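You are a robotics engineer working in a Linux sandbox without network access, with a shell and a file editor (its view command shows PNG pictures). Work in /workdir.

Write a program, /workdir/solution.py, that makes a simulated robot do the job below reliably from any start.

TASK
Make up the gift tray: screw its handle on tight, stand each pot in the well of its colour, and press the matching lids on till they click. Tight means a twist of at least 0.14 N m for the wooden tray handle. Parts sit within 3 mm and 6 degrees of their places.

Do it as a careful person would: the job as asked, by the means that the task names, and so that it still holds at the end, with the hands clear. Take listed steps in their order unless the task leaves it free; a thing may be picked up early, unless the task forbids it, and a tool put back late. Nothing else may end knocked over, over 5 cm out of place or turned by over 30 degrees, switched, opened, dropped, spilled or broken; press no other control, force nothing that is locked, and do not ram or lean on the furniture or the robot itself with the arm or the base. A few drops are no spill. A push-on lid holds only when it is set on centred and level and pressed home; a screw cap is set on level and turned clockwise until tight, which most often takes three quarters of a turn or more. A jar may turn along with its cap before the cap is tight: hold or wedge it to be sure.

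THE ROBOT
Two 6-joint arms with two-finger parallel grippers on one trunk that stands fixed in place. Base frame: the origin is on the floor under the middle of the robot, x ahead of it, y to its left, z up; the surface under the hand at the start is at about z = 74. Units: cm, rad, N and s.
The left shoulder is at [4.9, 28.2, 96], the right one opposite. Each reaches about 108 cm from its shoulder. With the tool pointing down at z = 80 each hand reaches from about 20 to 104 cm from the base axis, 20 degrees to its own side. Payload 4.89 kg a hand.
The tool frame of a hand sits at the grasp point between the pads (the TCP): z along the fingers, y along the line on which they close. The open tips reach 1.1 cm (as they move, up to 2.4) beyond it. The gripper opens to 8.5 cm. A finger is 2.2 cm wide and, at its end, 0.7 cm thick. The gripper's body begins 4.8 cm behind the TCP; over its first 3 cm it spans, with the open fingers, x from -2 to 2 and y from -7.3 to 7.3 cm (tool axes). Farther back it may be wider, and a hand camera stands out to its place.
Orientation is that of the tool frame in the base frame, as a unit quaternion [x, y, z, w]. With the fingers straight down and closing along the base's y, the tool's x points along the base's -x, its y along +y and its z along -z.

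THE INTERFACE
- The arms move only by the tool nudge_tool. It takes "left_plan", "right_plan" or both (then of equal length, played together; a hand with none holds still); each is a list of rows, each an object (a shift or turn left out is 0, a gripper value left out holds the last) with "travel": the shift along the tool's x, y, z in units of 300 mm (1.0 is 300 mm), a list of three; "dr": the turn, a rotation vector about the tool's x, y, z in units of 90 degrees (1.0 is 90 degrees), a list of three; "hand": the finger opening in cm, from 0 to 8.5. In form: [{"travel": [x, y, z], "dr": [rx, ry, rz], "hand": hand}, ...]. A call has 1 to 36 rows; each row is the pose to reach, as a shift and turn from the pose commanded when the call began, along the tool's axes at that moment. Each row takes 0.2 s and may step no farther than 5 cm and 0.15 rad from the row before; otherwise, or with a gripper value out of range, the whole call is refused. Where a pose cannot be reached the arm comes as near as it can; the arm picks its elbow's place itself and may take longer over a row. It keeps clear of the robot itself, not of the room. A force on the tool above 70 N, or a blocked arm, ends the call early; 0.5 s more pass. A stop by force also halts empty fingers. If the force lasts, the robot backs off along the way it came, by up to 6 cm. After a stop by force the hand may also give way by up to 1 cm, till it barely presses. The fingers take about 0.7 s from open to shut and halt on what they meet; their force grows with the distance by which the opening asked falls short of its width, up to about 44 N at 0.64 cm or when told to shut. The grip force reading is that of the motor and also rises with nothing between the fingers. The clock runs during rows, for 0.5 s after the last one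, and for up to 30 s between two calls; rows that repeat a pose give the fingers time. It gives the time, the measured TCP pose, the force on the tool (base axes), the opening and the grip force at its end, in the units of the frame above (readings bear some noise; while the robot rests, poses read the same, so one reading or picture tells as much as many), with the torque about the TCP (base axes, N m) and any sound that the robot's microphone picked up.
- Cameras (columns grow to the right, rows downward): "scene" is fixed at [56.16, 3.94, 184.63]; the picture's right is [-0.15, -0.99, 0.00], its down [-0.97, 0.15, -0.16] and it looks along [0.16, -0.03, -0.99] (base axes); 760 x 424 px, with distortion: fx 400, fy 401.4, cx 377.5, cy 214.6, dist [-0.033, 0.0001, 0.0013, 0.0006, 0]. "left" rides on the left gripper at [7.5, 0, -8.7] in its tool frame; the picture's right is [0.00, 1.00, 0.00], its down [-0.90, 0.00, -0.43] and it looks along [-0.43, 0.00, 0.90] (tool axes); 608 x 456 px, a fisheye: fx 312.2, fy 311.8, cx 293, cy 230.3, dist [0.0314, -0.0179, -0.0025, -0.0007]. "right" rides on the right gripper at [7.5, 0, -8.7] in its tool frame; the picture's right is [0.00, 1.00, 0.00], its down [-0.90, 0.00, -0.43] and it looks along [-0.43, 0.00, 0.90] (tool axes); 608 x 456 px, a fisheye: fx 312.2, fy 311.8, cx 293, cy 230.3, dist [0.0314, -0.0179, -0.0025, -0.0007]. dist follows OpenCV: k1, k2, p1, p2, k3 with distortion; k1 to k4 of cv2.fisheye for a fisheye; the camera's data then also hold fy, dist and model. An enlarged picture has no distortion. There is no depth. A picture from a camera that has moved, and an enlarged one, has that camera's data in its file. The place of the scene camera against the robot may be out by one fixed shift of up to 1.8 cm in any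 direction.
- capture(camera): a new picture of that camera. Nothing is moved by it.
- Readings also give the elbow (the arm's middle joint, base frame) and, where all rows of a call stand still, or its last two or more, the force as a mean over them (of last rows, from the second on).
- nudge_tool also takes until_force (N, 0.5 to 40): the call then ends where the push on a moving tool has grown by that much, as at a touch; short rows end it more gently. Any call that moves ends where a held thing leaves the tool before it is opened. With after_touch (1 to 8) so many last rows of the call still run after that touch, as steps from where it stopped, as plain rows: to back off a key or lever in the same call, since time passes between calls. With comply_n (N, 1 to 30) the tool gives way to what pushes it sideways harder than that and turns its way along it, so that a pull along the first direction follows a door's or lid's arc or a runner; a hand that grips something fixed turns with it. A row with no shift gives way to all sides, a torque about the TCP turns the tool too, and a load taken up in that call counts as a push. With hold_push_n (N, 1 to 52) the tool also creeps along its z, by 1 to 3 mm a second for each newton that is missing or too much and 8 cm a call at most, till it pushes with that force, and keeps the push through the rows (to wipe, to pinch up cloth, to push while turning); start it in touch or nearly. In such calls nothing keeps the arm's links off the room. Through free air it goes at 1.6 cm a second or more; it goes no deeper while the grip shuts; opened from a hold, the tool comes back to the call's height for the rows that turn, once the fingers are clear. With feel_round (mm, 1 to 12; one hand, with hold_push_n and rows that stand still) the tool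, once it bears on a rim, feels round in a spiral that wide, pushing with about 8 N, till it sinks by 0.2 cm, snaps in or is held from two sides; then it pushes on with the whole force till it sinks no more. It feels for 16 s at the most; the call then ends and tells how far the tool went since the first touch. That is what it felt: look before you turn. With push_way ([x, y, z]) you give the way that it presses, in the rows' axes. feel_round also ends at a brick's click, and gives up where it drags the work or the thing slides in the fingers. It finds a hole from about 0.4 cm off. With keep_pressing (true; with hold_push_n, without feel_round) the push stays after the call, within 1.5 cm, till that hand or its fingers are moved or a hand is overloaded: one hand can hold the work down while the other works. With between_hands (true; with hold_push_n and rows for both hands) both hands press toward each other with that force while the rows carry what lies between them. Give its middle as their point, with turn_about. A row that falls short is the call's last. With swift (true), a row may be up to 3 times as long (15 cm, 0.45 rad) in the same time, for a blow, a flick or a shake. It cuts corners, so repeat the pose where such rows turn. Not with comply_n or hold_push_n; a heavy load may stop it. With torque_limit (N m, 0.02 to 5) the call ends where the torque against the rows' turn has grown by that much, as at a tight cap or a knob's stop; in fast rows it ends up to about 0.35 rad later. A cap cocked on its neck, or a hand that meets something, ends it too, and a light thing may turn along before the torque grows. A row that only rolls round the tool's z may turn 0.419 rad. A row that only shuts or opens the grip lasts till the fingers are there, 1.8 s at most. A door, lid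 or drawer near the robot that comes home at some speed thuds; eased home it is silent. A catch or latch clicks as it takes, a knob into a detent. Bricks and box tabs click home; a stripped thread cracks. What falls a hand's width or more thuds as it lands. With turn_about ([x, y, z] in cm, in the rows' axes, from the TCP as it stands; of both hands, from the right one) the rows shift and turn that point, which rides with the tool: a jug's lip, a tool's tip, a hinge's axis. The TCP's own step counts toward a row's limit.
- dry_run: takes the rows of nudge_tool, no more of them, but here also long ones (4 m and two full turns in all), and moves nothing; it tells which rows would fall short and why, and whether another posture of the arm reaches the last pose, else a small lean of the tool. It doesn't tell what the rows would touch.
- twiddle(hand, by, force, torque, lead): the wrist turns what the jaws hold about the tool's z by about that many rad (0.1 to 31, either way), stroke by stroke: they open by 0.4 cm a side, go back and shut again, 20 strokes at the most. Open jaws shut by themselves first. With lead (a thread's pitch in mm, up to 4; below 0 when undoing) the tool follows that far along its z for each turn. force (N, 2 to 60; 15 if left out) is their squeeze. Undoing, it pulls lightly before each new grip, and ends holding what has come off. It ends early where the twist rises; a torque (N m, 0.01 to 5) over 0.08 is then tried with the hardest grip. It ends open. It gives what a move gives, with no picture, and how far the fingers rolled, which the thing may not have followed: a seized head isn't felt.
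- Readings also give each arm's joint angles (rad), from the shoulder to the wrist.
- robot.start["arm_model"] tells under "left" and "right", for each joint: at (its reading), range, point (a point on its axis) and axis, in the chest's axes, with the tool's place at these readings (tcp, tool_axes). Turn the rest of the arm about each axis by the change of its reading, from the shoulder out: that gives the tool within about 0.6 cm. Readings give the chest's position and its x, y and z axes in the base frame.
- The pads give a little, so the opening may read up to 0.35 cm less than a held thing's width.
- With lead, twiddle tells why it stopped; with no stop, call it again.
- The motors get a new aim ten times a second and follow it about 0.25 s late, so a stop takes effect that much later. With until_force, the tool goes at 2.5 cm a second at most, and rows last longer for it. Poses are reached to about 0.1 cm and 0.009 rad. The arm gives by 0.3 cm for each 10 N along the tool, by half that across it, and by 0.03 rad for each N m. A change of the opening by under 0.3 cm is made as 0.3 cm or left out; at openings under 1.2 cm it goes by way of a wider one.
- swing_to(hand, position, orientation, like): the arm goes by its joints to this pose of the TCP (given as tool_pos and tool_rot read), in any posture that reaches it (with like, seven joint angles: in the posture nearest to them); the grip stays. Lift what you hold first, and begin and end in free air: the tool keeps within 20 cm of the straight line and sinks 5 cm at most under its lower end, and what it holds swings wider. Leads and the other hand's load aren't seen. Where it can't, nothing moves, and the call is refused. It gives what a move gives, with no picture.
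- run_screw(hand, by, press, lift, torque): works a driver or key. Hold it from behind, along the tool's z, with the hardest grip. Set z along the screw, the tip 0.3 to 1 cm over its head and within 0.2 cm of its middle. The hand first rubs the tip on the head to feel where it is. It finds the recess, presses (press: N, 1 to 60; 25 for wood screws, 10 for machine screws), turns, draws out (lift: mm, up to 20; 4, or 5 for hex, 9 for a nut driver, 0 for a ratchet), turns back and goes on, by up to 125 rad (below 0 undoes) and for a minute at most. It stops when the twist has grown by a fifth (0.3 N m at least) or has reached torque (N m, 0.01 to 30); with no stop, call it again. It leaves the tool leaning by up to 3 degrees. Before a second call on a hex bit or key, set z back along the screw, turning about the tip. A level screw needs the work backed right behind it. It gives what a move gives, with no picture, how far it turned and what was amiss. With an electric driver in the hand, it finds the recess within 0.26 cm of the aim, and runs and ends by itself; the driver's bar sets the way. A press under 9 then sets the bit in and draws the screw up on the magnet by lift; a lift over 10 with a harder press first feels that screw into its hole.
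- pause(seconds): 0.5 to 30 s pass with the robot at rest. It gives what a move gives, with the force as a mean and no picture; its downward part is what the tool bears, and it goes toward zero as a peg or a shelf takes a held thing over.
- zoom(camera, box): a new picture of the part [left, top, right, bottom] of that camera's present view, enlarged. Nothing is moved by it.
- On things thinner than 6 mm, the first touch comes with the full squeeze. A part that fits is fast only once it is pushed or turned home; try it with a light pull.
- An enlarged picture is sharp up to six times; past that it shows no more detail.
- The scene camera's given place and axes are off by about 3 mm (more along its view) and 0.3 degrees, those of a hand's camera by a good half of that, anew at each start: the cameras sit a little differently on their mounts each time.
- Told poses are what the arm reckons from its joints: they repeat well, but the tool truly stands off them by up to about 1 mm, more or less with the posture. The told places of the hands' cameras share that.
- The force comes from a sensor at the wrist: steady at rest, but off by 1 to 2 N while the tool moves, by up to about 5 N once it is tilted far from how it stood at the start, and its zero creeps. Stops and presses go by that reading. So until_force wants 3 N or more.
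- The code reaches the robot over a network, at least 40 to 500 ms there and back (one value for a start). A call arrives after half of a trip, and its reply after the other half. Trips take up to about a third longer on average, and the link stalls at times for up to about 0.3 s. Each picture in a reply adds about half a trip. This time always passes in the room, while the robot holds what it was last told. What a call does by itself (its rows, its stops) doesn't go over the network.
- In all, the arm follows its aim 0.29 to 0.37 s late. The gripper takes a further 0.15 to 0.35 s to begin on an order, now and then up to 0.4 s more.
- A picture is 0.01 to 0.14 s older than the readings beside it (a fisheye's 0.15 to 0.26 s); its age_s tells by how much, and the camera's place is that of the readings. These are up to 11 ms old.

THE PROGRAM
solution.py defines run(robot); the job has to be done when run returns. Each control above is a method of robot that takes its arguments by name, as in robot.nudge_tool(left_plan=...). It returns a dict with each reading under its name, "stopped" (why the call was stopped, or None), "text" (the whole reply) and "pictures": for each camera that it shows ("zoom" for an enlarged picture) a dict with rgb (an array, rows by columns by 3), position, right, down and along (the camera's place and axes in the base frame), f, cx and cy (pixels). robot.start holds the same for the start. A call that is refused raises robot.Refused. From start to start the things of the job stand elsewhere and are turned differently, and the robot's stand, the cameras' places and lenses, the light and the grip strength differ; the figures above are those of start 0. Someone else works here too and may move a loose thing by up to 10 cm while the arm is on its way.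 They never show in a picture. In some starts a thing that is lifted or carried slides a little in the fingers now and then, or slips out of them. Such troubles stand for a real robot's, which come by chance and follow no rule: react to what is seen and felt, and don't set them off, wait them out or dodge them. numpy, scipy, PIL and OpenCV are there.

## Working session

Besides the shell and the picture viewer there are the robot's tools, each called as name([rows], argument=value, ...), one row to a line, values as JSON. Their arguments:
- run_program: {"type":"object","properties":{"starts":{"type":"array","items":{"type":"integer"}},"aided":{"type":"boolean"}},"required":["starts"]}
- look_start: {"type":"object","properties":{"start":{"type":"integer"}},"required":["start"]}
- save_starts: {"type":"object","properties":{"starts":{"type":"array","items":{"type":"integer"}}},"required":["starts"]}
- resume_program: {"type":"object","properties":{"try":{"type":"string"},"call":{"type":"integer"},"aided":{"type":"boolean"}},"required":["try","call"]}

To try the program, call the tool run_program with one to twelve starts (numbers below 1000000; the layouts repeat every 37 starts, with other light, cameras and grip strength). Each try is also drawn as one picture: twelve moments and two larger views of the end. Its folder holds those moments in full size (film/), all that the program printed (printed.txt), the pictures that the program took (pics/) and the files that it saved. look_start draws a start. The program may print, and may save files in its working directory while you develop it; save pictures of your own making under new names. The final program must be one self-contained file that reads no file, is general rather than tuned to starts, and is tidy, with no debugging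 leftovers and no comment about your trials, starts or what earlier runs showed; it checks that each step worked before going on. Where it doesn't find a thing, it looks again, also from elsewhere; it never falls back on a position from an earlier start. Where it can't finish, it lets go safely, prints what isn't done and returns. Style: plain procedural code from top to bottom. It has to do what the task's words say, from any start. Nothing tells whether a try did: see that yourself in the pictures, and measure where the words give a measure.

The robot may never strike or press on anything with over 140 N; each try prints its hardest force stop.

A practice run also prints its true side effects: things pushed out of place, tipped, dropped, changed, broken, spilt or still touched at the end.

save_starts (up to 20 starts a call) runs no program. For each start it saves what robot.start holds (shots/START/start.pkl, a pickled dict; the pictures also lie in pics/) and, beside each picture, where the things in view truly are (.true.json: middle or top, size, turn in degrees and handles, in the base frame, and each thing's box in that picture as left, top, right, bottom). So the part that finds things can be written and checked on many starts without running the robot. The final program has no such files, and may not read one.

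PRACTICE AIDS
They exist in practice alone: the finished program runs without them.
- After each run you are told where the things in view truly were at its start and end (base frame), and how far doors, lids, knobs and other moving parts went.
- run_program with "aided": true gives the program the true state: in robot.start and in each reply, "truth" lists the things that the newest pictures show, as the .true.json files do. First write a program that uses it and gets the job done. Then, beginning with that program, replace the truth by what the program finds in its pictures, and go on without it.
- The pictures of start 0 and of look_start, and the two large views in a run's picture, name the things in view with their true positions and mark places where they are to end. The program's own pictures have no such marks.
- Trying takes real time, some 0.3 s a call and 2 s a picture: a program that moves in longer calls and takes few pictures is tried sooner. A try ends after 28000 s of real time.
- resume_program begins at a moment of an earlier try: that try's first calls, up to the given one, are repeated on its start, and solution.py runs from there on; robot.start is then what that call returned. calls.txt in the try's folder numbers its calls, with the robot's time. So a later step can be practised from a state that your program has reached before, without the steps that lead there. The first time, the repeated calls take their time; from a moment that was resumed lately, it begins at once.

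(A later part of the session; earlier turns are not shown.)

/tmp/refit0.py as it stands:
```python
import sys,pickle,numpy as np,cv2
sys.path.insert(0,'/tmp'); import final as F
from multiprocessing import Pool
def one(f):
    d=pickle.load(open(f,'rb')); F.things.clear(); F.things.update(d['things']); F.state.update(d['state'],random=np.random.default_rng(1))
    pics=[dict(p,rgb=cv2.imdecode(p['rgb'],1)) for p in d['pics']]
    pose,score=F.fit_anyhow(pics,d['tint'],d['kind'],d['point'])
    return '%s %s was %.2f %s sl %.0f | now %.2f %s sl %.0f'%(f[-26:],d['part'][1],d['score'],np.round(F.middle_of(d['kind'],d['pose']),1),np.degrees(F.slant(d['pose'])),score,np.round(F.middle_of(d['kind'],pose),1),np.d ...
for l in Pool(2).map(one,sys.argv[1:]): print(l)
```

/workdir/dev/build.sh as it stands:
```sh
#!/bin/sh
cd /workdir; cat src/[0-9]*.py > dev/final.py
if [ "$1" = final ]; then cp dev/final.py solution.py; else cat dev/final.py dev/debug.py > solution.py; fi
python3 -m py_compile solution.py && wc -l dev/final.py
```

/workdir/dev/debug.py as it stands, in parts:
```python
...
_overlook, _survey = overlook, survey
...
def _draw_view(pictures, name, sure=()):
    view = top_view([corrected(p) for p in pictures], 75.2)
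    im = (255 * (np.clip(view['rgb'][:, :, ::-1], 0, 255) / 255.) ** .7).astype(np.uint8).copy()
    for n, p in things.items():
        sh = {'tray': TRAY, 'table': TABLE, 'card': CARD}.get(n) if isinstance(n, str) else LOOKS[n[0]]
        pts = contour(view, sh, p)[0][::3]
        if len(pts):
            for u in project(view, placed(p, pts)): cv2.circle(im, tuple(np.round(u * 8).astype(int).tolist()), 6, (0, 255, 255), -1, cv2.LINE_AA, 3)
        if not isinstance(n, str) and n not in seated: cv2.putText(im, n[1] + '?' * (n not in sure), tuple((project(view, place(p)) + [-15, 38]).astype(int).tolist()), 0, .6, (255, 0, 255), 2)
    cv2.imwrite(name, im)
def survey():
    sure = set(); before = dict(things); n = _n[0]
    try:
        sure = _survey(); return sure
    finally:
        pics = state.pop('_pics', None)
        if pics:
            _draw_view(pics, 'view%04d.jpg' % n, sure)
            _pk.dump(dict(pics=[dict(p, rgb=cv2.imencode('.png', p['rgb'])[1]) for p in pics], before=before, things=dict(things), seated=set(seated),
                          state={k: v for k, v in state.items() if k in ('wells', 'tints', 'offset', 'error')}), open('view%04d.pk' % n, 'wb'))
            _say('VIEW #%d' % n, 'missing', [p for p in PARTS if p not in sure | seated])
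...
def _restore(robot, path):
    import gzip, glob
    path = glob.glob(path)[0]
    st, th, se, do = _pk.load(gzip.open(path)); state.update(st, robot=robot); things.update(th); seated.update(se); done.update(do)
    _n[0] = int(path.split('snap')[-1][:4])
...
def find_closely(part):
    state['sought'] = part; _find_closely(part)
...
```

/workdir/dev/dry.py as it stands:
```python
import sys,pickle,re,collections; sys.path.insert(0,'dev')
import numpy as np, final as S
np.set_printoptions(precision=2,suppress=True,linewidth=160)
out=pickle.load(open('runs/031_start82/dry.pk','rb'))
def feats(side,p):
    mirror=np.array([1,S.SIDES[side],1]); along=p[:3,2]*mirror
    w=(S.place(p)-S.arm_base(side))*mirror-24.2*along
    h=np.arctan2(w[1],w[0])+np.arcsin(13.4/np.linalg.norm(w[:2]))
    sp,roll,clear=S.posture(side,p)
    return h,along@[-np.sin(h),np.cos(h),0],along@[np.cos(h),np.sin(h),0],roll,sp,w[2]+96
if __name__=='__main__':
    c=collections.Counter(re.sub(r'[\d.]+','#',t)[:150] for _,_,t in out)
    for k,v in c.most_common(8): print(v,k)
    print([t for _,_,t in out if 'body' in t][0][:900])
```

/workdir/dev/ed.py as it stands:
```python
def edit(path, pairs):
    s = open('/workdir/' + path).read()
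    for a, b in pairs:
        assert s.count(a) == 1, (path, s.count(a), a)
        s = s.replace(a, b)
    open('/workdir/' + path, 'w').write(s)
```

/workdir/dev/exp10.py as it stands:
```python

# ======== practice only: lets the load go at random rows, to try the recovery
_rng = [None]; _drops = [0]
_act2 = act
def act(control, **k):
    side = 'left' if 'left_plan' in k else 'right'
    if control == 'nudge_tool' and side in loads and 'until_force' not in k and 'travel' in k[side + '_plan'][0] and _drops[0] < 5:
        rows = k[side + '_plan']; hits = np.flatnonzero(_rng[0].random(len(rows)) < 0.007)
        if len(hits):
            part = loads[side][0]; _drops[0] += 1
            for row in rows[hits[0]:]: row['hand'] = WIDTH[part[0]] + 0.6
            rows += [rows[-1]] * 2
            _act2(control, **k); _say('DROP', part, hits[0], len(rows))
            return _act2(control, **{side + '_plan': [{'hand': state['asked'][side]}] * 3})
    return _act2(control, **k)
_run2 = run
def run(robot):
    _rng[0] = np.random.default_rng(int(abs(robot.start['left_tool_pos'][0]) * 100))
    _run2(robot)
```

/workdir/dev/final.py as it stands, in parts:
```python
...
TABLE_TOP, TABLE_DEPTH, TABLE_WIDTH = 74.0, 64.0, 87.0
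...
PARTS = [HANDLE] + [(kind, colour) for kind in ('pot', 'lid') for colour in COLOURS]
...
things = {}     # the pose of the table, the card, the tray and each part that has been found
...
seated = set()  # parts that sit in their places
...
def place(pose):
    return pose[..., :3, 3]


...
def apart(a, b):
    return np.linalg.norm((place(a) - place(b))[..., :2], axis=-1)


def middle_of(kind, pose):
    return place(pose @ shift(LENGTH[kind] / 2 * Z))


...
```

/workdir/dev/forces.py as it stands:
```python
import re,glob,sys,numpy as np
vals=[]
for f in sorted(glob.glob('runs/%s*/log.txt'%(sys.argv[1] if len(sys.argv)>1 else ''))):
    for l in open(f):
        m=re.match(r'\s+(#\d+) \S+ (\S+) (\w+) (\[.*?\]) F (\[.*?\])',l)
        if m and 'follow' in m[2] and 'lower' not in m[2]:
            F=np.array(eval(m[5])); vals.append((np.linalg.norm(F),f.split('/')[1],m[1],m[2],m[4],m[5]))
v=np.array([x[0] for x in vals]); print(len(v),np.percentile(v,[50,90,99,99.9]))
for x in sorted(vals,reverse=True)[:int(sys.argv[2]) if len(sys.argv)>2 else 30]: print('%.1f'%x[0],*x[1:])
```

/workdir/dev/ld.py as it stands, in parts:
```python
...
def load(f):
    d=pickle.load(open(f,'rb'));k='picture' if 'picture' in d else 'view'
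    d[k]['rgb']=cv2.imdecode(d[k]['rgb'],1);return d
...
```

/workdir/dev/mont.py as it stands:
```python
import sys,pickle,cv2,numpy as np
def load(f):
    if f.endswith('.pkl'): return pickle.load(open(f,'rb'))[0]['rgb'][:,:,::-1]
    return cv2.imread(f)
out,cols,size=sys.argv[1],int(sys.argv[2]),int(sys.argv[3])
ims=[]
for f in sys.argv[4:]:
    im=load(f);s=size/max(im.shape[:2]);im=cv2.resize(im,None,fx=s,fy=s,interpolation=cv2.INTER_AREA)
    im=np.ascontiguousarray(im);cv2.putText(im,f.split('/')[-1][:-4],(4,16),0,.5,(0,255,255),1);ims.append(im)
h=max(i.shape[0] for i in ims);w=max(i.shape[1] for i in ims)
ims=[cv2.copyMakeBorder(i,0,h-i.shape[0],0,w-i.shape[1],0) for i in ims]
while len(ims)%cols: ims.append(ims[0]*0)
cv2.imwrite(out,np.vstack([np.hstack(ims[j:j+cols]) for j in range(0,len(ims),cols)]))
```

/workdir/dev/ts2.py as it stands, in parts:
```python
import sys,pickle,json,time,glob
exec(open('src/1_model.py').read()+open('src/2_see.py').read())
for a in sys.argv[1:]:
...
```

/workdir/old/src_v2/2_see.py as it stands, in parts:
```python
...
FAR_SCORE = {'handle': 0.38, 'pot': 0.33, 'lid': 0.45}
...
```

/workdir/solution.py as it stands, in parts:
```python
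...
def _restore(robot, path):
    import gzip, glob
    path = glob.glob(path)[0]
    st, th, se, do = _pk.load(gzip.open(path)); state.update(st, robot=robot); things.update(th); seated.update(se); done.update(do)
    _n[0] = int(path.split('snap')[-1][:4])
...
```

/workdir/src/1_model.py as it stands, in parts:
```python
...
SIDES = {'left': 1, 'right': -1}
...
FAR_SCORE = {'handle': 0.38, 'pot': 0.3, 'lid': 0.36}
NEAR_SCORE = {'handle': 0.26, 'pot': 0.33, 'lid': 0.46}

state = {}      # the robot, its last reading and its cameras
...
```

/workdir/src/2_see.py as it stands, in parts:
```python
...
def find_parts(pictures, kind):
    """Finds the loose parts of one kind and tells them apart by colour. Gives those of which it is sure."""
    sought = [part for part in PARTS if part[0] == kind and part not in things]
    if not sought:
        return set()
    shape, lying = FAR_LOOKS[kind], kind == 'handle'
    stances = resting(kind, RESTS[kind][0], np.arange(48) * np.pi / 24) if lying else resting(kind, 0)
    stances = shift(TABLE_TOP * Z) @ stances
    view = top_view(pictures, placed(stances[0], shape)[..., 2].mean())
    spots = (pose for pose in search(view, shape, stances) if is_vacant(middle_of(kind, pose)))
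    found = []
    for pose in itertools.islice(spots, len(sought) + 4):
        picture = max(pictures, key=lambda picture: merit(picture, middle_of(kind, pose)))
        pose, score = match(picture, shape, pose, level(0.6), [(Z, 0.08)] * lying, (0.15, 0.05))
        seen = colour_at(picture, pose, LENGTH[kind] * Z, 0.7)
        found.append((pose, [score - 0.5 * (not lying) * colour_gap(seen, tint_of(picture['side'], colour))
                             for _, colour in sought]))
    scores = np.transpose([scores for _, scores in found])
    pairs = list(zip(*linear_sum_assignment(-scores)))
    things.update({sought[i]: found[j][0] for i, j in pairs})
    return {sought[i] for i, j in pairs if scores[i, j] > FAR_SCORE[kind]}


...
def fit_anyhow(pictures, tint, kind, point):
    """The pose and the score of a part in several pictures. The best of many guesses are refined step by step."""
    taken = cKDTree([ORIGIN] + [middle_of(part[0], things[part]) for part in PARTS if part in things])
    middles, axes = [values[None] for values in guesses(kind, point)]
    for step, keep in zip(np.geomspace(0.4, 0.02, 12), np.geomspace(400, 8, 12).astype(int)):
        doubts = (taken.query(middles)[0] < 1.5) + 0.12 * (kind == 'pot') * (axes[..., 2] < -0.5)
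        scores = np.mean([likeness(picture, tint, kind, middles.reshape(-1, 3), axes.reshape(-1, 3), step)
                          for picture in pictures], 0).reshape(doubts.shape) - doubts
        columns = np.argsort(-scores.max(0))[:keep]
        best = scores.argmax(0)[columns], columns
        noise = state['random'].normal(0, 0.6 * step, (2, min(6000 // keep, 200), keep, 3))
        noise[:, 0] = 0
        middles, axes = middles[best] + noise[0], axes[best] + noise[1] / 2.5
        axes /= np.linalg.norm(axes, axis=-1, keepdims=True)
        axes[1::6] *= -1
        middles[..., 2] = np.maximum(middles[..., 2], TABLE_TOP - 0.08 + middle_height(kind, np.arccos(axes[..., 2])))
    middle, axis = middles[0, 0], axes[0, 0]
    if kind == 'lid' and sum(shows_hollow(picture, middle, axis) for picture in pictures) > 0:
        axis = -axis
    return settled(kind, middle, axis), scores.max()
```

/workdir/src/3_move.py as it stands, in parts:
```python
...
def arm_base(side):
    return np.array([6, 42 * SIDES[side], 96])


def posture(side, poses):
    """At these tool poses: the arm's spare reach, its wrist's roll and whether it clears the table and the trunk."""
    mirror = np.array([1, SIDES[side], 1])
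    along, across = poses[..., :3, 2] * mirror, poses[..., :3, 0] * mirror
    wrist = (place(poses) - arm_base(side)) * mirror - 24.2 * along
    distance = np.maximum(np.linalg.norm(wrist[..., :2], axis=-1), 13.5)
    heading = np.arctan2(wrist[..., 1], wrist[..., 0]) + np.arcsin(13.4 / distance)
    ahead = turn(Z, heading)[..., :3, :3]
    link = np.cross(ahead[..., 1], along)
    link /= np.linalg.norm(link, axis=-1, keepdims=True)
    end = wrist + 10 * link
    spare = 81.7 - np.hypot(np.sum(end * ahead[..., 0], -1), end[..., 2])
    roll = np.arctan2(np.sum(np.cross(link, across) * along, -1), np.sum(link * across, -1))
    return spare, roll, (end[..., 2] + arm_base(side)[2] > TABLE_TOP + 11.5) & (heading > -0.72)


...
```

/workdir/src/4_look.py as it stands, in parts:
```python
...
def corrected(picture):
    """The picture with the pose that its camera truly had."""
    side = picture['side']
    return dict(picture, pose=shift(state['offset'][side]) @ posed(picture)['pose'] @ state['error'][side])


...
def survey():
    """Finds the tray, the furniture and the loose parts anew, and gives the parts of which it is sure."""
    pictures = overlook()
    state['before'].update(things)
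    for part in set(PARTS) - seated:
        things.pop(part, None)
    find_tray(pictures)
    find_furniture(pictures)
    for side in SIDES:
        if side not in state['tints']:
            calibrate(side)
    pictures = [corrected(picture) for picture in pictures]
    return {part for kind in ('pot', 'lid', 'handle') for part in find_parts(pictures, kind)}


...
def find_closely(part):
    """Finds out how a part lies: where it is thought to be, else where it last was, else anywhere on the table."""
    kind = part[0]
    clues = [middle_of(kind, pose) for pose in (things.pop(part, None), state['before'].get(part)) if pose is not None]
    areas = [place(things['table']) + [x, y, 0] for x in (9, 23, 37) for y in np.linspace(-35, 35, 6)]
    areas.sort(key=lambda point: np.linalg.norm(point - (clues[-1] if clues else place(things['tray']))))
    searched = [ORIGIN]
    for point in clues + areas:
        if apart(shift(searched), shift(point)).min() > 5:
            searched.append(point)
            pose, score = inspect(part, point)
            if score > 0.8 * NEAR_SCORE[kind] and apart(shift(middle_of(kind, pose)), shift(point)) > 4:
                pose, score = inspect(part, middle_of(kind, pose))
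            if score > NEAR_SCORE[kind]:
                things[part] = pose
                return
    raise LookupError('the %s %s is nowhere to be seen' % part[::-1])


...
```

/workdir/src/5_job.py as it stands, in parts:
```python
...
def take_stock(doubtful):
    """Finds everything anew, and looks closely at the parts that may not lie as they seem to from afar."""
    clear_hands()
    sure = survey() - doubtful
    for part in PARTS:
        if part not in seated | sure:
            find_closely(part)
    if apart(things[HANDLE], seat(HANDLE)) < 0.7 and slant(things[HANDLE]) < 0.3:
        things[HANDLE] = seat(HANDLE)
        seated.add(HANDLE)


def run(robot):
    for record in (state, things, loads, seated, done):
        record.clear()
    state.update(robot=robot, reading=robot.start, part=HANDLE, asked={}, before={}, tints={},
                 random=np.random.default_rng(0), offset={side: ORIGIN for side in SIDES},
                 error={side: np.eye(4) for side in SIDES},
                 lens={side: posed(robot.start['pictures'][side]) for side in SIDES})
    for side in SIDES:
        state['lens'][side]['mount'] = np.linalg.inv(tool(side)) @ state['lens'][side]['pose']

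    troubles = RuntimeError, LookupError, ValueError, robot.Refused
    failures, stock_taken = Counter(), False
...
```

```bash
cd /workdir && cat > /tmp/h.py <<'E'
import sys; sys.path.insert(0,'dev')
from dry import *
F=np.array([feats(s,p[-1]) for s,p,t in out]); bad=np.array(['short' in t for s,p,t in out])
for (s,p,t),f in sorted(zip(out,F),key=lambda x:x[1][1]):
    if 'short' in t: print(s[0],f,S.place(p[-1]),re.findall(r'short: (row [\d, ]+)',t)[0][:20],'body' in t)
for lo in np.arange(-1,1,.1):
    m=(F[:,1]>=lo)&(F[:,1]<lo+.1); print('%.1f'%lo,m.sum(),bad[m].sum(),end=' | ')
import glob
v=[]
for f in glob.glob('runs/0[23]*/m*_see_[lp]*.pk'):
    d=pickle.load(open(f,'rb')); side=min(d['tools'],key=lambda s:np.linalg.norm(d['tools'][s][:3,3]-d['picture']['pose'][:3,3]))
    if d['tools'][side][2,2]>-.75: v.append(feats(side,d['tools'][side])[1])
print(); print(len(v),np.percentile(v,[0,2,10,50,90,98,100]))
E
python3 /tmp/h.py
```

```text
l [ -0.63   0.25   0.48   2.72   2.41 100.76] [ 82.4  -22.26  80.42] row 23  False
r [-0.7   0.52  0.67  2.75 19.14 99.2 ] [70.24 13.33 86.35] row 24  False
l [-0.68  0.79  0.47  2.56  0.95 95.26] [ 85.93 -15.32  85.6 ] row 22, 23, 24  True
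r [-0.6   0.8   0.45  2.54 15.3  93.38] [77.79  0.29 83.96] row 21, 22, 23, 24  True
r [ -0.68   0.83   0.34   2.3   20.02 100.  ] [70.69  1.71 89.1 ] row 23, 24  True
r [-0.53  0.83  0.18  1.97 13.12 89.47] [79.83 -6.26 76.84] row 24  True
l [ -0.52   0.84   0.15  -1.24  22.06 102.78] [72.43 11.64 90.3 ] row 24  True
r [-0.66  0.84  0.38  2.43  3.49 98.2 ] [84.85 10.19 88.96] row 22, 23, 24  True
r [-0.65  0.85  0.17  1.96  3.12 96.55] [83.76  8.03 84.47] row 24  True
l [-0.02  0.85  0.2   2.02  2.08 92.63] [99.49 47.36 80.91] row 23, 24  True
r [ -0.01   0.85   0.29  -0.9   33.88 100.84] [ 69.25 -48.6   90.38] row 24  True
r [-0.13  0.86  0.27  2.21 16.51 93.51] [ 86.09 -38.7   83.01] row 22, 23, 24  True
r [-0.3   0.87  0.33  2.35 27.81 95.9 ] [ 74.06 -28.58  86.7 ] row 22, 23, 24  True
r [-0.31  0.87  0.15 -1.23  1.95 97.79] [ 96.71 -20.75  86.36] row 23, 24  True
l [-0.5   0.88  0.19  2.02 39.   94.57] [59.01 22.04 83.81] row 23, 24  True
l [-0.54  0.88  0.02  1.61 24.88 90.45] [67.54 14.6  78.88] row 24  True
l [-0.15  0.88  0.14 -1.23 11.01 89.28] [89.22 37.45 78.26] row 23, 24  True
r [-0.44  0.88  0.28 -0.87  0.85 98.68] [95.71 -8.17 89.68] row 23, 24  True
l [-0.06  0.89  0.06  1.71  6.68 98.44] [92.67 45.08 87.48] row 24  True
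l [-0.56  0.9  -0.04 -1.68  7.97 92.57] [80.44  5.26 82.12] row 23, 24  True
r [-0.24  0.9   0.18  2.03 18.48 98.83] [ 82.36 -31.71  89.25] row 23, 24  True
l [-0.48  0.9  -0.01  1.56 15.87 86.84] [76.6  15.11 76.37] row 24  True
l [-0.36  0.9   0.15  1.97 16.   97.95] [82.71 22.37 88.31] row 23, 24  True
l [-0.51  0.91  0.12  1.89  8.62 93.14] [84.78  8.14 83.65] row 23, 24  True
r [ -0.47   0.92  -0.01  -1.61  25.57 100.59] [ 68.44 -20.09  90.9 ] row 22, 23, 24  True
l [-0.38  0.92  0.05  1.72  2.96 94.23] [92.83 17.14 84.64] row 24  True
l [-0.63  0.92 -0.04 -1.69 27.07 91.98] [62.57 12.01 82.38] row 21, 22, 23, 24  True
r [-0.36  0.92  0.05  1.7  10.29 96.63] [ 86.29 -21.14  87.21] row 24  True
r [-0.16  0.92 -0.02 -1.63 13.23 85.69] [ 83.71 -38.74  76.25] row 21, 22, 23, 24  True
l [-0.01  0.92  0.05  1.7   2.34 94.88] [96.51 49.7  85.64] row 24  True
r [-0.1   0.93  0.08 -1.34 29.51 91.32] [ 70.01 -44.94  82.64] row 22, 23, 24  True
-1.0 14 0 | -0.9 76 0 | -0.8 108 0 | -0.7 146 0 | -0.6 135 0 | -0.5 126 0 | -0.4 93 0 | -0.3 68 0 | -0.2 26 0 | -0.1 38 0 | -0.0 37 0 | 0.1 32 0 | 0.2 45 1 | 0.3 64 0 | 0.4 82 0 | 0.5 83 1 | 0.6 76 0 | 0.7 77 1 | 0.8 57 16 | 0.9 17 12 | 
281 [-0.9  -0.89 -0.81  0.5   0.8   0.89  0.9 ]
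```

```bash
cd /workdir && cat > /tmp/e.py <<'E'
import sys; sys.path.insert(0,'dev')
from ed import edit
edit('src/3_move.py', [
('''    """At these tool poses: the arm's spare reach, its wrist's roll and whether it clears the table and the trunk."""
''','''    """At these tool poses: the arm's spare reach, its wrist's roll and whether it clears the table and itself."""
'''),
('''    return spare, roll, (end[..., 2] + arm_base(side)[2] > TABLE_TOP + 11.5) & (heading > -0.72)
''','''    off_table, off_trunk = end[..., 2] + arm_base(side)[2] > TABLE_TOP + 11.5, heading > -0.72
    off_forearm = np.sum(along * ahead[..., 1], -1) < 0.74
    return spare, roll, off_table & off_trunk & off_forearm
''')])
E
python3 /tmp/e.py; dev/build.sh; sleep 400; wc -l /tmp/refit0.txt; pgrep -f refit0 | wc -l
```

```text
1339 dev/final.py
0 /tmp/refit0.txt
3
```

```bash
cd /workdir && for i in $(seq 56); do pgrep -f refit0.py >/dev/null || break; sleep 10; done; wc -l /tmp/refit0.txt; top -bn1 | head -12
```

```text
114 /tmp/refit0.txt
top - 05:31:08 up  8:27,  0 users,  load average: 2.59, 3.59, 3.15
Tasks: 79 total, 1 running, 78 sleep, 0 d-sleep, 0 stopped, 0 zombie
%Cpu(s):  0.0 us,  2.3 sy,  0.0 ni, 90.9 id,  2.3 wa,  0.0 hi,  0.0 si,  4.5 st 
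MiB Mem :   3984.7 total,   3135.3 free,    411.6 used,    705.2 buff/cache     
MiB Swap:      0.0 total,      0.0 free,      0.0 used.   3573.2 avail Mem 

  PID USER      PR  NI    VIRT    RES    SHR S  %CPU  %MEM     TIME+ COMMAND
 7403 agent     20   0    8484   5604   3344 R   4.9   0.1   0:00.01 top
    1 root      10 -10   66092  13528   9996 S   0.0   0.3   2:24.77 process_a+
    2 root      20   0       0      0      0 S   0.0   0.0   0:00.01 kthreadd
    3 root      20   0       0      0      0 S   0.0   0.0   0:00.00 pool_work+
    4 root       0 -20       0      0      0 I   0.0   0.0   0:00.00 kworker/R+
```

```bash
cd /workdir && awk '$NF>120' /tmp/refit0.txt | sed 's/_pot.pk//; s/^.*start//' | awk '{for(i=1;i<=NF;i++) if($i=="now") print $(i+1), $0}' | sort -rn | cut -d' ' -f2- | head -24; echo; awk '$NF<=120' /tmp/refit0.txt | awk '{for(i=1;i<=NF;i++) if($i=="now") print $(i+1)}' | sort -n | tr '\n' ' '
```

```text
7/f0873 red was 0.37 [ 64.2 -10.7  77.7] sl 169 | now 0.38 [ 64.2 -10.7  77.8] sl 169
7/f0755 red was 0.37 [ 64.5 -11.   77.2] sl 160 | now 0.38 [ 64.5 -11.   77.3] sl 162
7/f0841 red was 0.37 [ 64.2 -10.7  77.9] sl 169 | now 0.37 [ 64.2 -10.7  77.9] sl 169
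7/f0764 red was 0.37 [ 64.2 -10.7  77.8] sl 169 | now 0.37 [ 64.2 -10.7  77.9] sl 168
7/f0600 red was 0.37 [ 64.7 -11.   77.1] sl 161 | now 0.37 [ 64.7 -11.   77.1] sl 161
7/f0480 red was 0.37 [ 64.7 -11.   77.3] sl 162 | now 0.37 [ 64.7 -11.   77.4] sl 162
7/f0415 red was 0.37 [ 64.6 -11.   77.3] sl 161 | now 0.37 [ 64.6 -11.   77.2] sl 161
7/f0904 red was 0.36 [ 64.3 -10.7  77.7] sl 168 | now 0.36 [ 64.3 -10.7  77.7] sl 168
7/f0865 red was 0.36 [ 64.9 -11.   77.1] sl 158 | now 0.36 [ 64.9 -11.   77. ] sl 158
7/f0817 red was 0.36 [ 64.8 -11.   77.3] sl 161 | now 0.36 [ 64.8 -11.   77.3] sl 161
7/f0701 red was 0.36 [ 64.3 -10.7  77.7] sl 169 | now 0.36 [ 64.3 -10.7  77.8] sl 169
7/f0608 red was 0.35 [ 64.3 -10.6  77.7] sl 170 | now 0.36 [ 64.3 -10.6  77.8] sl 170
7/f0488 red was 0.36 [ 64.2 -10.7  77.8] sl 169 | now 0.36 [ 64.2 -10.7  77.8] sl 169
7/f0391 red was 0.36 [ 64.2 -10.7  77.8] sl 169 | now 0.36 [ 64.2 -10.7  77.7] sl 169
7/f0376 red was 0.36 [ 64.2 -10.7  77.9] sl 169 | now 0.36 [ 64.2 -10.7  77.8] sl 169
7/f0896 red was 0.35 [ 64.5 -11.   77.2] sl 161 | now 0.35 [ 64.5 -11.   77.3] sl 160
7/f0888 red was 0.34 [ 64.2 -10.7  77.8] sl 168 | now 0.35 [ 64.2 -10.7  77.8] sl 168
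7/f0857 red was 0.35 [ 64.2 -10.6  77.8] sl 168 | now 0.35 [ 64.2 -10.6  77.8] sl 168
7/f0833 red was 0.36 [ 64.4 -11.   77.4] sl 160 | now 0.35 [ 64.4 -11.   77.4] sl 161
7/f0808 red was 0.35 [ 64.2 -10.4  77.5] sl 169 | now 0.35 [ 64.2 -10.5  77.6] sl 169
7/f0793 red was 0.35 [ 64.2 -10.7  77.9] sl 168 | now 0.35 [ 64.2 -10.7  77.9] sl 169
7/f0779 red was 0.35 [ 64.3 -10.7  77.8] sl 168 | now 0.35 [ 64.3 -10.7  77.7] sl 169
7/f0471 red was 0.35 [ 64.2 -10.6  77.8] sl 169 | now 0.35 [ 64.2 -10.7  77.8] sl 170
7/f0423 red was 0.35 [ 64.2 -10.5  77.7] sl 170 | now 0.35 [ 64.3 -10.5  77.7] sl 170

0.06 0.06 0.06 0.06 0.07 0.07 0.38 0.38 0.38 0.41 0.42 0.44 0.44 0.44 0.45 0.45 0.45 0.45 0.46 0.46 0.46 0.47 0.47 0.47 0.49 0.49 0.50 0.50 0.51 0.51 0.51 0.51 0.52 0.52 0.53 0.53 0.55 0.56 0.56 0.57 0.58 0.58 0.60 0.60 0.61 0.64 0.68 
```

```bash
cd /workdir && awk '$NF>120' /tmp/refit0.txt | sed 's/_pot.pk//; s/^.*start//' | grep -v "now 0.3. \[ 64\.. -1[01]" | cut -c1-120; grep "82/" /tmp/refit0.txt | wc -l
```

```text
78/f0216 red was 0.22 [ 63.6 -29.4  76.6] sl 15 | now 0.22 [ 61.4 -15.8  77.3] sl 150
82/f0478 green was 0.10 [104.5 -16.6  76.8] sl 85 | now 0.16 [ 93.6 -22.4  77. ] sl 159
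82/f0490 green was 0.17 [90.1  7.3 77. ] sl 46 | now 0.23 [84.7 12.8 78.8] sl 172
82/f0499 green was 0.19 [91.   2.8 76.7] sl 23 | now 0.22 [84.5 12.5 78.5] sl 176
82/f0508 green was 0.13 [101.6  21.3  77. ] sl 114 | now 0.18 [84.6 12.5 78.5] sl 175
82/f0517 green was 0.15 [77.8 10.7 78.1] sl 26 | now 0.21 [78.2 11.4 78.5] sl 178
82/f0621 green was 0.20 [62.7 16.8 76.1] sl 179 | now 0.33 [62.7 16.8 76.1] sl 179
82/f0632 green was 0.14 [76.1  0.7 78.1] sl 33 | now 0.17 [75.6 -0.4 79.2] sl 155
82/f0640 green was 0.17 [92.   3.7 76.2] sl 87 | now 0.23 [80.9 -3.9 78.7] sl 173
82/f0651 green was 0.18 [62.7 16.8 76.1] sl 179 | now 0.31 [62.7 16.8 76.1] sl 179
82/f0661 green was 0.21 [ 70.6 -24.   76.5] sl 10 | now 0.26 [ 70.5 -23.9  76.7] sl 162
82/f0671 green was 0.14 [77.9 10.7 78.1] sl 26 | now 0.22 [78.2 11.5 78.5] sl 175
82/f0682 green was 0.18 [ 71.5 -24.2  76.7] sl 21 | now 0.25 [ 71.5 -24.3  76.6] sl 164
82/f0691 green was 0.20 [91.   2.3 76.6] sl 19 | now 0.26 [91.   2.3 77.9] sl 168
82/f0702 green was 0.21 [62.7 16.8 76.1] sl 178 | now 0.33 [62.7 16.8 76.1] sl 178
82/f0712 green was 0.21 [ 70.4 -25.2  76.6] sl 12 | now 0.30 [ 70.8 -24.9  76.9] sl 155
82/f0724 green was 0.16 [90.9  2.8 76.6] sl 21 | now 0.23 [84.5 12.6 78.5] sl 177
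82/f0732 green was 0.12 [84.3 13.7 78.1] sl 0 | now 0.17 [84.4 13.1 78.3] sl 168
82/f0743 green was 0.11 [105.  -16.8  77.1] sl 88 | now 0.15 [ 93.4 -19.9  77.3] sl 144
82/f0751 green was 0.19 [ 71.7 -25.7  76.5] sl 12 | now 0.28 [ 71.5 -25.3  76.7] sl 160
82/f0763 green was 0.13 [101.2  18.5  77.6] sl 115 | now 0.14 [84.6 13.3 78.4] sl 167
82/f0774 green was 0.10 [ 93.3 -22.4  76.8] sl 30 | now 0.17 [ 93.5 -22.1  76.9] sl 157
82/f0836 green was 0.18 [62.7 16.8 76.1] sl 180 | now 0.31 [62.7 16.8 76.1] sl 180
82/f0846 green was 0.14 [76.1  0.5 78.2] sl 33 | now 0.17 [75.5 -0.2 79.2] sl 155
82/f0855 green was 0.18 [92.   3.8 76.2] sl 87 | now 0.23 [80.8 -4.  78.7] sl 174
82/f0866 green was 0.20 [62.7 16.8 76.1] sl 180 | now 0.32 [62.7 16.8 76.1] sl 179
82/f0877 green was 0.20 [ 70.6 -24.1  76.4] sl 11 | now 0.27 [ 70.5 -24.   76.7] sl 163
82/f0888 green was 0.15 [74.4  6.2 78.4] sl 22 | now 0.22 [78.1 11.5 78.5] sl 175
82/f0899 green was 0.18 [ 71.5 -24.3  76.7] sl 23 | now 0.25 [ 72.3 -25.1  76.5] sl 166
82/f0909 green was 0.21 [91.   2.4 76.7] sl 23 | now 0.25 [91.   2.2 77.5] sl 161
82/f0920 green was 0.22 [62.7 16.8 76.1] sl 180 | now 0.34 [62.7 16.8 76.1] sl 179
82/f0930 green was 0.21 [ 70.5 -25.4  76.5] sl 9 | now 0.30 [ 70.8 -24.9  76.8] sl 156
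82/f0940 green was 0.17 [91.   2.8 76.7] sl 22 | now 0.23 [84.5 12.6 78.4] sl 175
82/f0948 green was 0.12 [84.1 13.4 78.5] sl 120 | now 0.17 [84.5 12.8 78.7] sl 150
82/f0959 green was 0.10 [ 93.6 -22.7  76.7] sl 21 | now 0.15 [ 93.4 -22.2  77.2] sl 157
82/f0967 green was 0.18 [ 71.4 -25.2  76.8] sl 26 | now 0.27 [ 71.8 -25.9  76.3] sl 174
82/f0978 green was 0.12 [101.6  21.2  77. ] sl 115 | now 0.12 [84.7 13.3 78.3] sl 164
82/f0990 green was 0.10 [ 93.5 -22.3  76.8] sl 29 | now 0.16 [ 93.8 -23.4  76.7] sl 160
47
```

```bash
cd /workdir && cat > /tmp/e.py <<'E'
import sys; sys.path.insert(0,'dev')
from ed import edit
edit('src/2_see.py', [
('''        doubts = (taken.query(middles)[0] < 1.5) + 0.12 * (kind == 'pot') * (axes[..., 2] < -0.5)
''','''        perched = (kind == 'pot') & (axes[..., 2] < -0.5) & (middles[..., 2] > TABLE_TOP + 2.3)
        doubts = (taken.query(middles)[0] < 1.5) + 0.12 * perched
''')])
edit('src/1_model.py', [("NEAR_SCORE = {'handle': 0.26, 'pot': 0.33,","NEAR_SCORE = {'handle': 0.26, 'pot': 0.29,")])
E
python3 /tmp/e.py; cat > dev/exp12.py <<'E'

# ======== practice only: go on from a snapshot
_ts = take_stock; _first = [True]
def take_stock(doubtful):
    if _first.pop() if _first else False:
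        reading = state['reading']; _restore(state['robot'], SNAP); state['reading'] = reading; _n[0] = CALL
        doubtful = doubtful | DOUBT
    _ts(doubtful)
_fit = fit_part
class _Stop(Exception): pass
def fit_part(part):
    if part == STOP: raise _Stop
    if part not in done: _fit(part)
_run2 = run
def run(robot):
    robot.start.setdefault('pictures', {})
    for s in SIDES:
        if s not in robot.start['pictures']: robot.start['pictures'][s] = robot.capture(camera=s)['pictures'][s]
    try: _run2(robot)
    except _Stop: pass
E
ls runs/030_start82/snap*green*; dev/build.sh; cat dev/exp12.py >> solution.py; echo "SNAP='/workdir/runs/030_start82/snap05*green.gz'; CALL=585; DOUBT={('pot','green')}; STOP=('lid','purple')" >> solution.py; sed -n 581,586p runs/030_start82/calls.txt
```

```text
runs/030_start82/snap0428_pot_green.gz
runs/030_start82/snap0544_pot_green.gz
1340 dev/final.py
581 1582.8 s nudge_tool
582 1585.0 s nudge_tool
583 1586.5 s nudge_tool
584 1591.3 s nudge_tool
585 1592.5 s nudge_tool
586 1594.2 s nudge_tool
```

resume_program(try="030_start82", call=585)

```text
start 82: the program ran to its end; ended at 2008 s after 141 calls; force stops 0; side effects: none; picture: runs/032_start82/film.png
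truly, at the start (base frame, cm): wooden gift tray middle [82.9, 4.4, 75.7], turned -102.0 degrees; red band pot middle [80.7, 32.9, 76.1], turned -132.0 degrees; blue band pot middle [97.1, 41.9, 76.1], turned 125.0 degrees; yellow band pot middle [94.0, 25.5, 76.1], turned -60.0 degrees; purple band pot middle [63.7, 42.0, 76.1], turned -100.0 degrees; green band pot middle [71.5, 30.8, 76.1], turned -81.0 degrees; orange band pot middle [63.1, 31.4, 76.1], turned 18.0 degrees; white band pot middle [71.6, 23.3, 76.1], turned 89.0 degrees; black band pot middle [62.6, 19.0, 76.1], turned -54.0 degrees; red pot lid middle [62.9, -22.8, 74.6], turned -174.0 degrees; blue pot lid middle [80.9, -17.0, 74.6], turned 158.0 degrees; yellow pot lid middle [61.7, 6.7, 74.6], turned -165.0 degrees; purple pot lid middle [81.6, -31.8, 74.6], turned 121.0 degrees; green pot lid middle [71.4, -24.5, 74.6], turned -17.0 degrees; orange pot lid middle [92.0, -33.2, 74.6], turned 179.0 degrees; white pot lid middle [63.0, -4.5, 74.6], turned 45.0 degrees
truly, at the end (base frame, cm): wooden gift tray middle [82.9, 4.4, 75.7], turned -102.0 degrees; red band pot middle [74.6, 6.2, 76.8], turned 168.0 degrees; blue band pot middle [75.7, -0.2, 76.8], turned 169.0 degrees; yellow band pot middle [81.0, -3.9, 76.8], turned -39.0 degrees; purple band pot middle [87.5, -2.7, 76.8], turned -99.0 degrees; green band pot middle [91.1, 2.6, 76.8], turned -136.0 degrees; orange band pot middle [90.0, 9.0, 76.8], turned -24.0 degrees; white band pot middle [84.7, 12.6, 76.8], turned -150.0 degrees; black band pot middle [78.3, 11.5, 76.8], turned -126.0 degrees; red pot lid middle [62.9, -22.8, 74.6], turned -174.0 degrees; blue pot lid middle [80.9, -17.0, 74.6], turned 158.0 degrees;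 yellow pot lid middle [61.7, 6.7, 74.6], turned -165.0 degrees; purple pot lid middle [81.6, -31.8, 74.6], turned 121.0 degrees; green pot lid middle [71.4, -24.5, 74.6], turned -17.0 degrees; orange pot lid middle [92.0, -33.2, 74.6], turned 179.0 degrees; white pot lid middle [63.0, -4.5, 74.6], turned 45.0 degrees
```

```bash
cd /workdir && grep "TROUBLE\|VIEW\|FOUND\|SHORT\|plan \|relay\|see_part\|check_seat" runs/032_start82/log.txt | grep -v "^  #" | cut -c1-150; python3 dev/forces.py 030 5; grep -n "VIEW\|FOUND" runs/030_start82/log.txt | sed -n 12,21p | cut -c1-100; python3 dev/mont.py /tmp/v.jpg 2 800 runs/030_start82/view0444.jpg runs/030_start82/view0145.jpg
```

```text
VIEW #585 missing [('pot', 'green')]
FOUND #621 pot score 0.28 [62.68, 16.86, 76.05] slant 180 [] 13s
FOUND #629 pot score 0.07 [83.41, 15.47, 78.86] slant 11 [] 13s
FOUND #637 pot score 0.06 [75.43, 45.73, 76.61] slant 99 [] 13s
FOUND #645 pot score 0.35 [62.7, 16.78, 76.09] slant 179 [] 13s
FOUND #655 pot score 0.31 [62.66, 16.82, 76.1] slant 179 [] 13s
  plan ('pot', 'green') cost inf None None
  relay ('pot', 'green') cost 52.2 right tilt 135 [69.83, -15.57, 76.11] z[-0.864, 0.499, 0.061]
  match #661 see_part score 0.32 [62.69, 16.64, 78.29] z[-0.012, -0.019, -1.0] moved [0.01, -0.21, 0.07] 0.1s
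  match #664 see_part score 0.33 [62.72, 16.76, 78.24] z[-0.012, -0.019, -1.0] moved [-0.03, 0.04, 0.02] 0.1s
FOUND #681 pot score 0.44 [67.82, -14.87, 76.24] slant 87 [] 13s
  plan ('pot', 'green') cost inf None None
  relay ('pot', 'green') cost 4.7 left tilt 60 [64.99, 18.49, 74.0] z[0.0, 0.0, 1.0]
  match #687 see_part score 0.45 [69.54, -15.88, 76.11] z[-0.867, 0.494, 0.061] moved [-0.12, 0.03, 0.0] 0.6s
  match #690 see_part score 0.42 [69.54, -15.82, 76.17] z[-0.873, 0.484, 0.061] moved [-0.0, 0.06, 0.06] 0.4s
FOUND #706 pot score 0.57 [64.87, 18.47, 76.12] slant 0 [] 13s
  plan ('pot', 'green') cost 3.5 left tilt -8
  match #710 see_part score 0.49 [64.87, 18.46, 74.06] z[0.0, 0.0, 1.0] moved [-0.01, -0.01, 0.06] 0.1s
  match #713 see_part score 0.56 [64.86, 18.49, 74.09] z[0.0, 0.0, 1.0] moved [-0.0, 0.06, 0.09] 0.1s
  match #724 check_seat score 0.63 [91.05, 2.67, 74.78] z[0.0, 0.0, 1.0] moved [-0.02, 0.06, 0.05] 0.1s
2371 [1.02469508 1.95192213 3.0662503  4.27409134]
22.3 030_start82 #142 travel/follow/act [80.88, 2.37, 89.33] [19.9, -9.8, -1.9]
13.2 030_start82 #143 travel/follow/act [80.88, 2.4, 92.29] [10.2, 0.4, -8.3]
4.3 030_start78 #555 travel/follow/act [76.74, -17.31, 78.44] [3.9, -0.9, -1.7]
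4.1 030_start78 #566 travel/follow/act [83.75, 10.23, 83.62] [3.0, -0.6, -2.8]
4.1 030_start78 #550 pick_up/follow/act [97.33, -36.5, 83.61] [3.2, -1.4, -2.1]
651:VIEW #444 missing [('pot', 'green'), ('lid', 'black')]
659:FOUND #478 pot score 0.10 [104.5, -16.64, 76.78] slant 85 [] 7s
669:FOUND #490 pot score 0.17 [90.11, 7.34, 76.96] slant 46 [] 8s
676:FOUND #499 pot score 0.19 [90.98, 2.81, 76.69] slant 23 [] 10s
683:FOUND #508 pot score 0.13 [101.63, 21.3, 76.96] slant 114 [] 9s
690:FOUND #517 pot score 0.15 [77.83, 10.73, 78.06] slant 26 [] 8s
697:FOUND #526 pot score 0.47 [80.77, 26.38, 76.24] slant 87 [] 8s
704:FOUND #534 lid score 0.30 [81.56, 25.85, 74.61] slant 0 [] 4s
712:FOUND #544 lid score 0.66 [94.16, -21.77, 74.61] slant 0 [] 4s
740:FOUND #568 pot score 0.44 [68.04, 21.43, 76.24] slant 87 [] 9s
```

View /tmp/v.jpg

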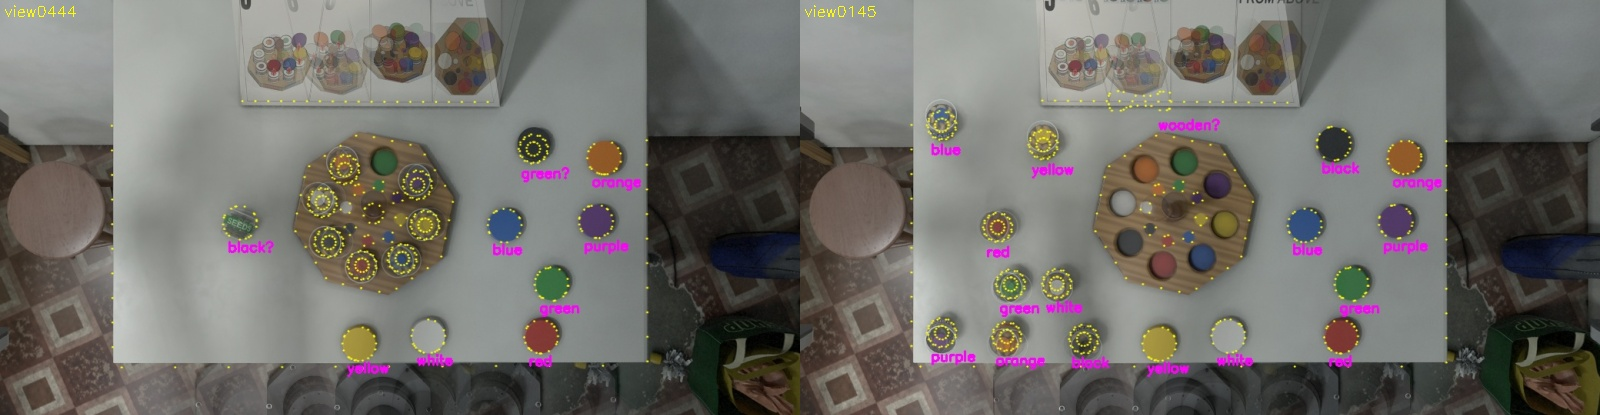

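```bash
cd /workdir && cat > /tmp/e.py <<'E'
import sys; sys.path.insert(0,'dev')
from ed import edit
edit('src/2_see.py', [
('''    """Finds the loose parts of one kind and tells them apart by colour. Gives those of which it is sure."""
''','''    """Finds the loose parts of one kind and tells them apart by colour. An unsure find is only kept as a hint."""
'''),
('''    if not sought:
        return set()
''','''    if not sought:
        return
'''),
('''    pairs = list(zip(*linear_sum_assignment(-scores)))
    things.update({sought[i]: found[j][0] for i, j in pairs})
    return {sought[i] for i, j in pairs if scores[i, j] > FAR_SCORE[kind]}
''','''    for i, j in zip(*linear_sum_assignment(-scores)):
        record = things if scores[i, j] > FAR_SCORE[kind] else state['hints']
        record[sought[i]] = found[j][0]
''')])
edit('src/4_look.py', [
('''    """Finds the tray, the furniture and the loose parts anew, and gives the parts of which it is sure."""
''','''    """Finds the tray, the furniture and the loose parts anew. A second round looks where nothing else was found."""
'''),
('''    return {part for kind in ('pot', 'lid', 'handle') for part in find_parts(pictures, kind)}
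''','''    for kind in ('pot', 'lid', 'handle') * 2:
        find_parts(pictures, kind)
'''),
('''    clues = [middle_of(kind, pose) for pose in (things.pop(part, None), state['before'].get(part)) if pose is not None]
''','''    poses = things.pop(part, None), state['hints'].pop(part, None), state['before'].get(part)
    clues = [middle_of(kind, pose) for pose in poses if pose is not None]
''')])
edit('src/5_job.py', [
('''    sure = survey() - doubtful
    for part in PARTS:
        if part not in seated | sure:
            find_closely(part)
''','''    survey()
    for part in PARTS:
        if part not in things or part in doubtful - seated:
            find_closely(part)
'''),
("asked={}, before={}, tints={},","asked={}, before={}, hints={}, tints={},")])
edit('dev/debug.py', [
("sure = _survey(); return sure","_survey(); sure = set(things)"),
("for n, p in things.items():","for n, p in {**state['hints'], **things}.items():"),
("st, th, se, do = _pk.load(gzip.open(path)); state.update(st, robot=robot)","st, th, se, do = _pk.load(gzip.open(path)); state.setdefault('hints', {}); state.update(st, robot=robot)")])
E
python3 /tmp/e.py; dev/build.sh; cat > dev/sv.py <<'E'
import sys,pickle,glob,time; sys.path.insert(0,'dev')
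import numpy as np, final as S, cv2
from multiprocessing import Pool
def one(f):
    d=pickle.load(open(f,'rb')); pics=[dict(p,rgb=cv2.imdecode(p['rgb'],1)) for p in d['pics']]
    S.state.update(d['state'],hints={}); S.seated.clear(); S.seated.update(d['seated']); S.things.clear()
    S.things.update({k:v for k,v in d['things'].items() if k in d['seated'] or isinstance(k,str)})
    if f.endswith(('0002.pk','0003.pk')): pics=[S.corrected(p) for p in pics]
    t=time.time()
    for kind in ('pot','lid','handle')*2: S.find_parts(pics,kind)
    moved=[k for k in S.PARTS if k in S.things and k in d['things'] and S.apart(S.things[k],d['things'][k])>.3]
    return f[5:],'%.0fs'%(time.time()-t),moved,{k:np.round(S.middle_of(k[0],v)[:2]).tolist() for k,v in S.state['hints'].items() if k not in S.things}
for r in Pool(2).map(one,sorted(glob.glob('runs/030*/view*.pk'))):
    if r[2] or r[3]: print(*r)
E
python3 dev/sv.py; grep -h "FOUND" runs/030_start{77,78,79,80,81}/log.txt | cut -c1-70
```

```text
1342 dev/final.py
030_start78/view0180.pk 6s [('lid', 'orange')] {('pot', 'red'): [67.0, 3.0]}
030_start81/view0292.pk 6s [('lid', 'yellow')] {('pot', 'yellow'): [85.0, -22.0]}
030_start82/view0145.pk 11s [] {('handle', 'wooden'): [101.0, 10.0]}
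030_start82/view0444.pk 6s [('lid', 'black')] {('pot', 'green'): [80.0, 26.0]}
030_start82/view0585.pk 6s [] {('pot', 'green'): [63.0, 17.0]}
030_start82/view0803.pk 6s [] {('pot', 'green'): [65.0, 14.0]}
FOUND #63 handle score 0.52 [91.79, -38.74, 75.57] slant 89 [] 10s
FOUND #170 pot score 0.51 [92.14, 23.77, 76.12] slant 0 [] 9s
FOUND #477 lid score 0.64 [82.85, -28.35, 74.61] slant 0 [] 4s
FOUND #530 lid score 0.64 [82.68, -26.06, 75.93] slant 30 [] 4s
FOUND #605 lid score 0.67 [75.65, -44.67, 74.61] slant 0 [] 4s
FOUND #65 handle score 0.54 [76.25, -35.66, 75.57] slant 89 [] 12s
FOUND #216 pot score 0.22 [63.61, -29.37, 76.58] slant 15 [] 9s
FOUND #227 pot score 0.38 [66.57, 3.16, 76.24] slant 87 [] 9s
FOUND #235 pot score 0.38 [66.63, 3.25, 76.24] slant 87 [] 8s
FOUND #243 lid score 0.20 [72.26, 4.85, 77.54] slant 66 [] 4s
FOUND #254 lid score 0.53 [62.3, -17.0, 74.61] slant 0 [] 4s
FOUND #277 pot score 0.52 [65.3, 16.34, 76.12] slant 0 [] 8s
FOUND #516 lid score 0.64 [70.9, -25.89, 74.61] slant 0 [] 5s
FOUND #627 lid score 0.57 [64.89, -14.79, 74.61] slant 0 [] 4s
FOUND #707 lid score 0.62 [77.33, 19.74, 74.61] slant 0 [] 4s
FOUND #67 handle score 0.56 [66.51, -21.4, 75.57] slant 89 [] 22s
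FOUND #299 lid score 0.61 [93.64, -17.14, 74.61] slant 0 [] 4s
FOUND #449 lid score 0.67 [62.99, 4.92, 74.61] slant 0 [] 4s
FOUND #529 lid score 0.63 [62.15, -2.92, 74.61] slant 0 [] 4s
FOUND #585 lid score 0.64 [61.03, -0.45, 74.61] slant 0 [] 6s
FOUND #693 lid score 0.63 [78.1, -18.81, 74.61] slant 0 [] 4s
FOUND #69 handle score 0.49 [93.88, -35.51, 75.57] slant 89 [] 23s
FOUND #248 pot score 0.53 [73.81, 8.22, 76.12] slant 0 [] 8s
FOUND #535 lid score 0.57 [91.07, -21.97, 74.61] slant 0 [] 4s
FOUND #65 handle score 0.54 [96.0, -51.34, 75.57] slant 89 [] 22s
FOUND #113 handle score 0.54 [95.7, -51.03, 75.57] slant 89 [] 7s
FOUND #167 handle score 0.54 [76.0, -37.97, 75.57] slant 89 [] 8s
FOUND #274 pot score 0.53 [85.53, 1.38, 76.12] slant 0 [] 8s
FOUND #329 pot score 0.42 [86.03, -23.14, 76.24] slant 87 [] 9s
FOUND #337 pot score 0.44 [85.92, -23.12, 76.24] slant 87 [] 8s
FOUND #345 lid score 0.65 [87.37, -33.02, 74.61] slant 0 [] 4s
FOUND #356 lid score 0.66 [87.39, -32.96, 74.61] slant 0 [] 4s
FOUND #380 pot score 0.60 [65.07, -29.33, 76.12] slant 0 [] 9s
FOUND #485 pot score 0.57 [67.42, 14.14, 76.12] slant 0 [] 10s
FOUND #535 pot score 0.55 [62.93, 10.79, 76.12] slant 0 [] 8s
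```

```bash
cd /workdir && cp -r src old/src_v5; dev/build.sh; cat dev/exp10.py >> solution.py; python3 -m py_compile solution.py
```

```text
1342 dev/final.py
```

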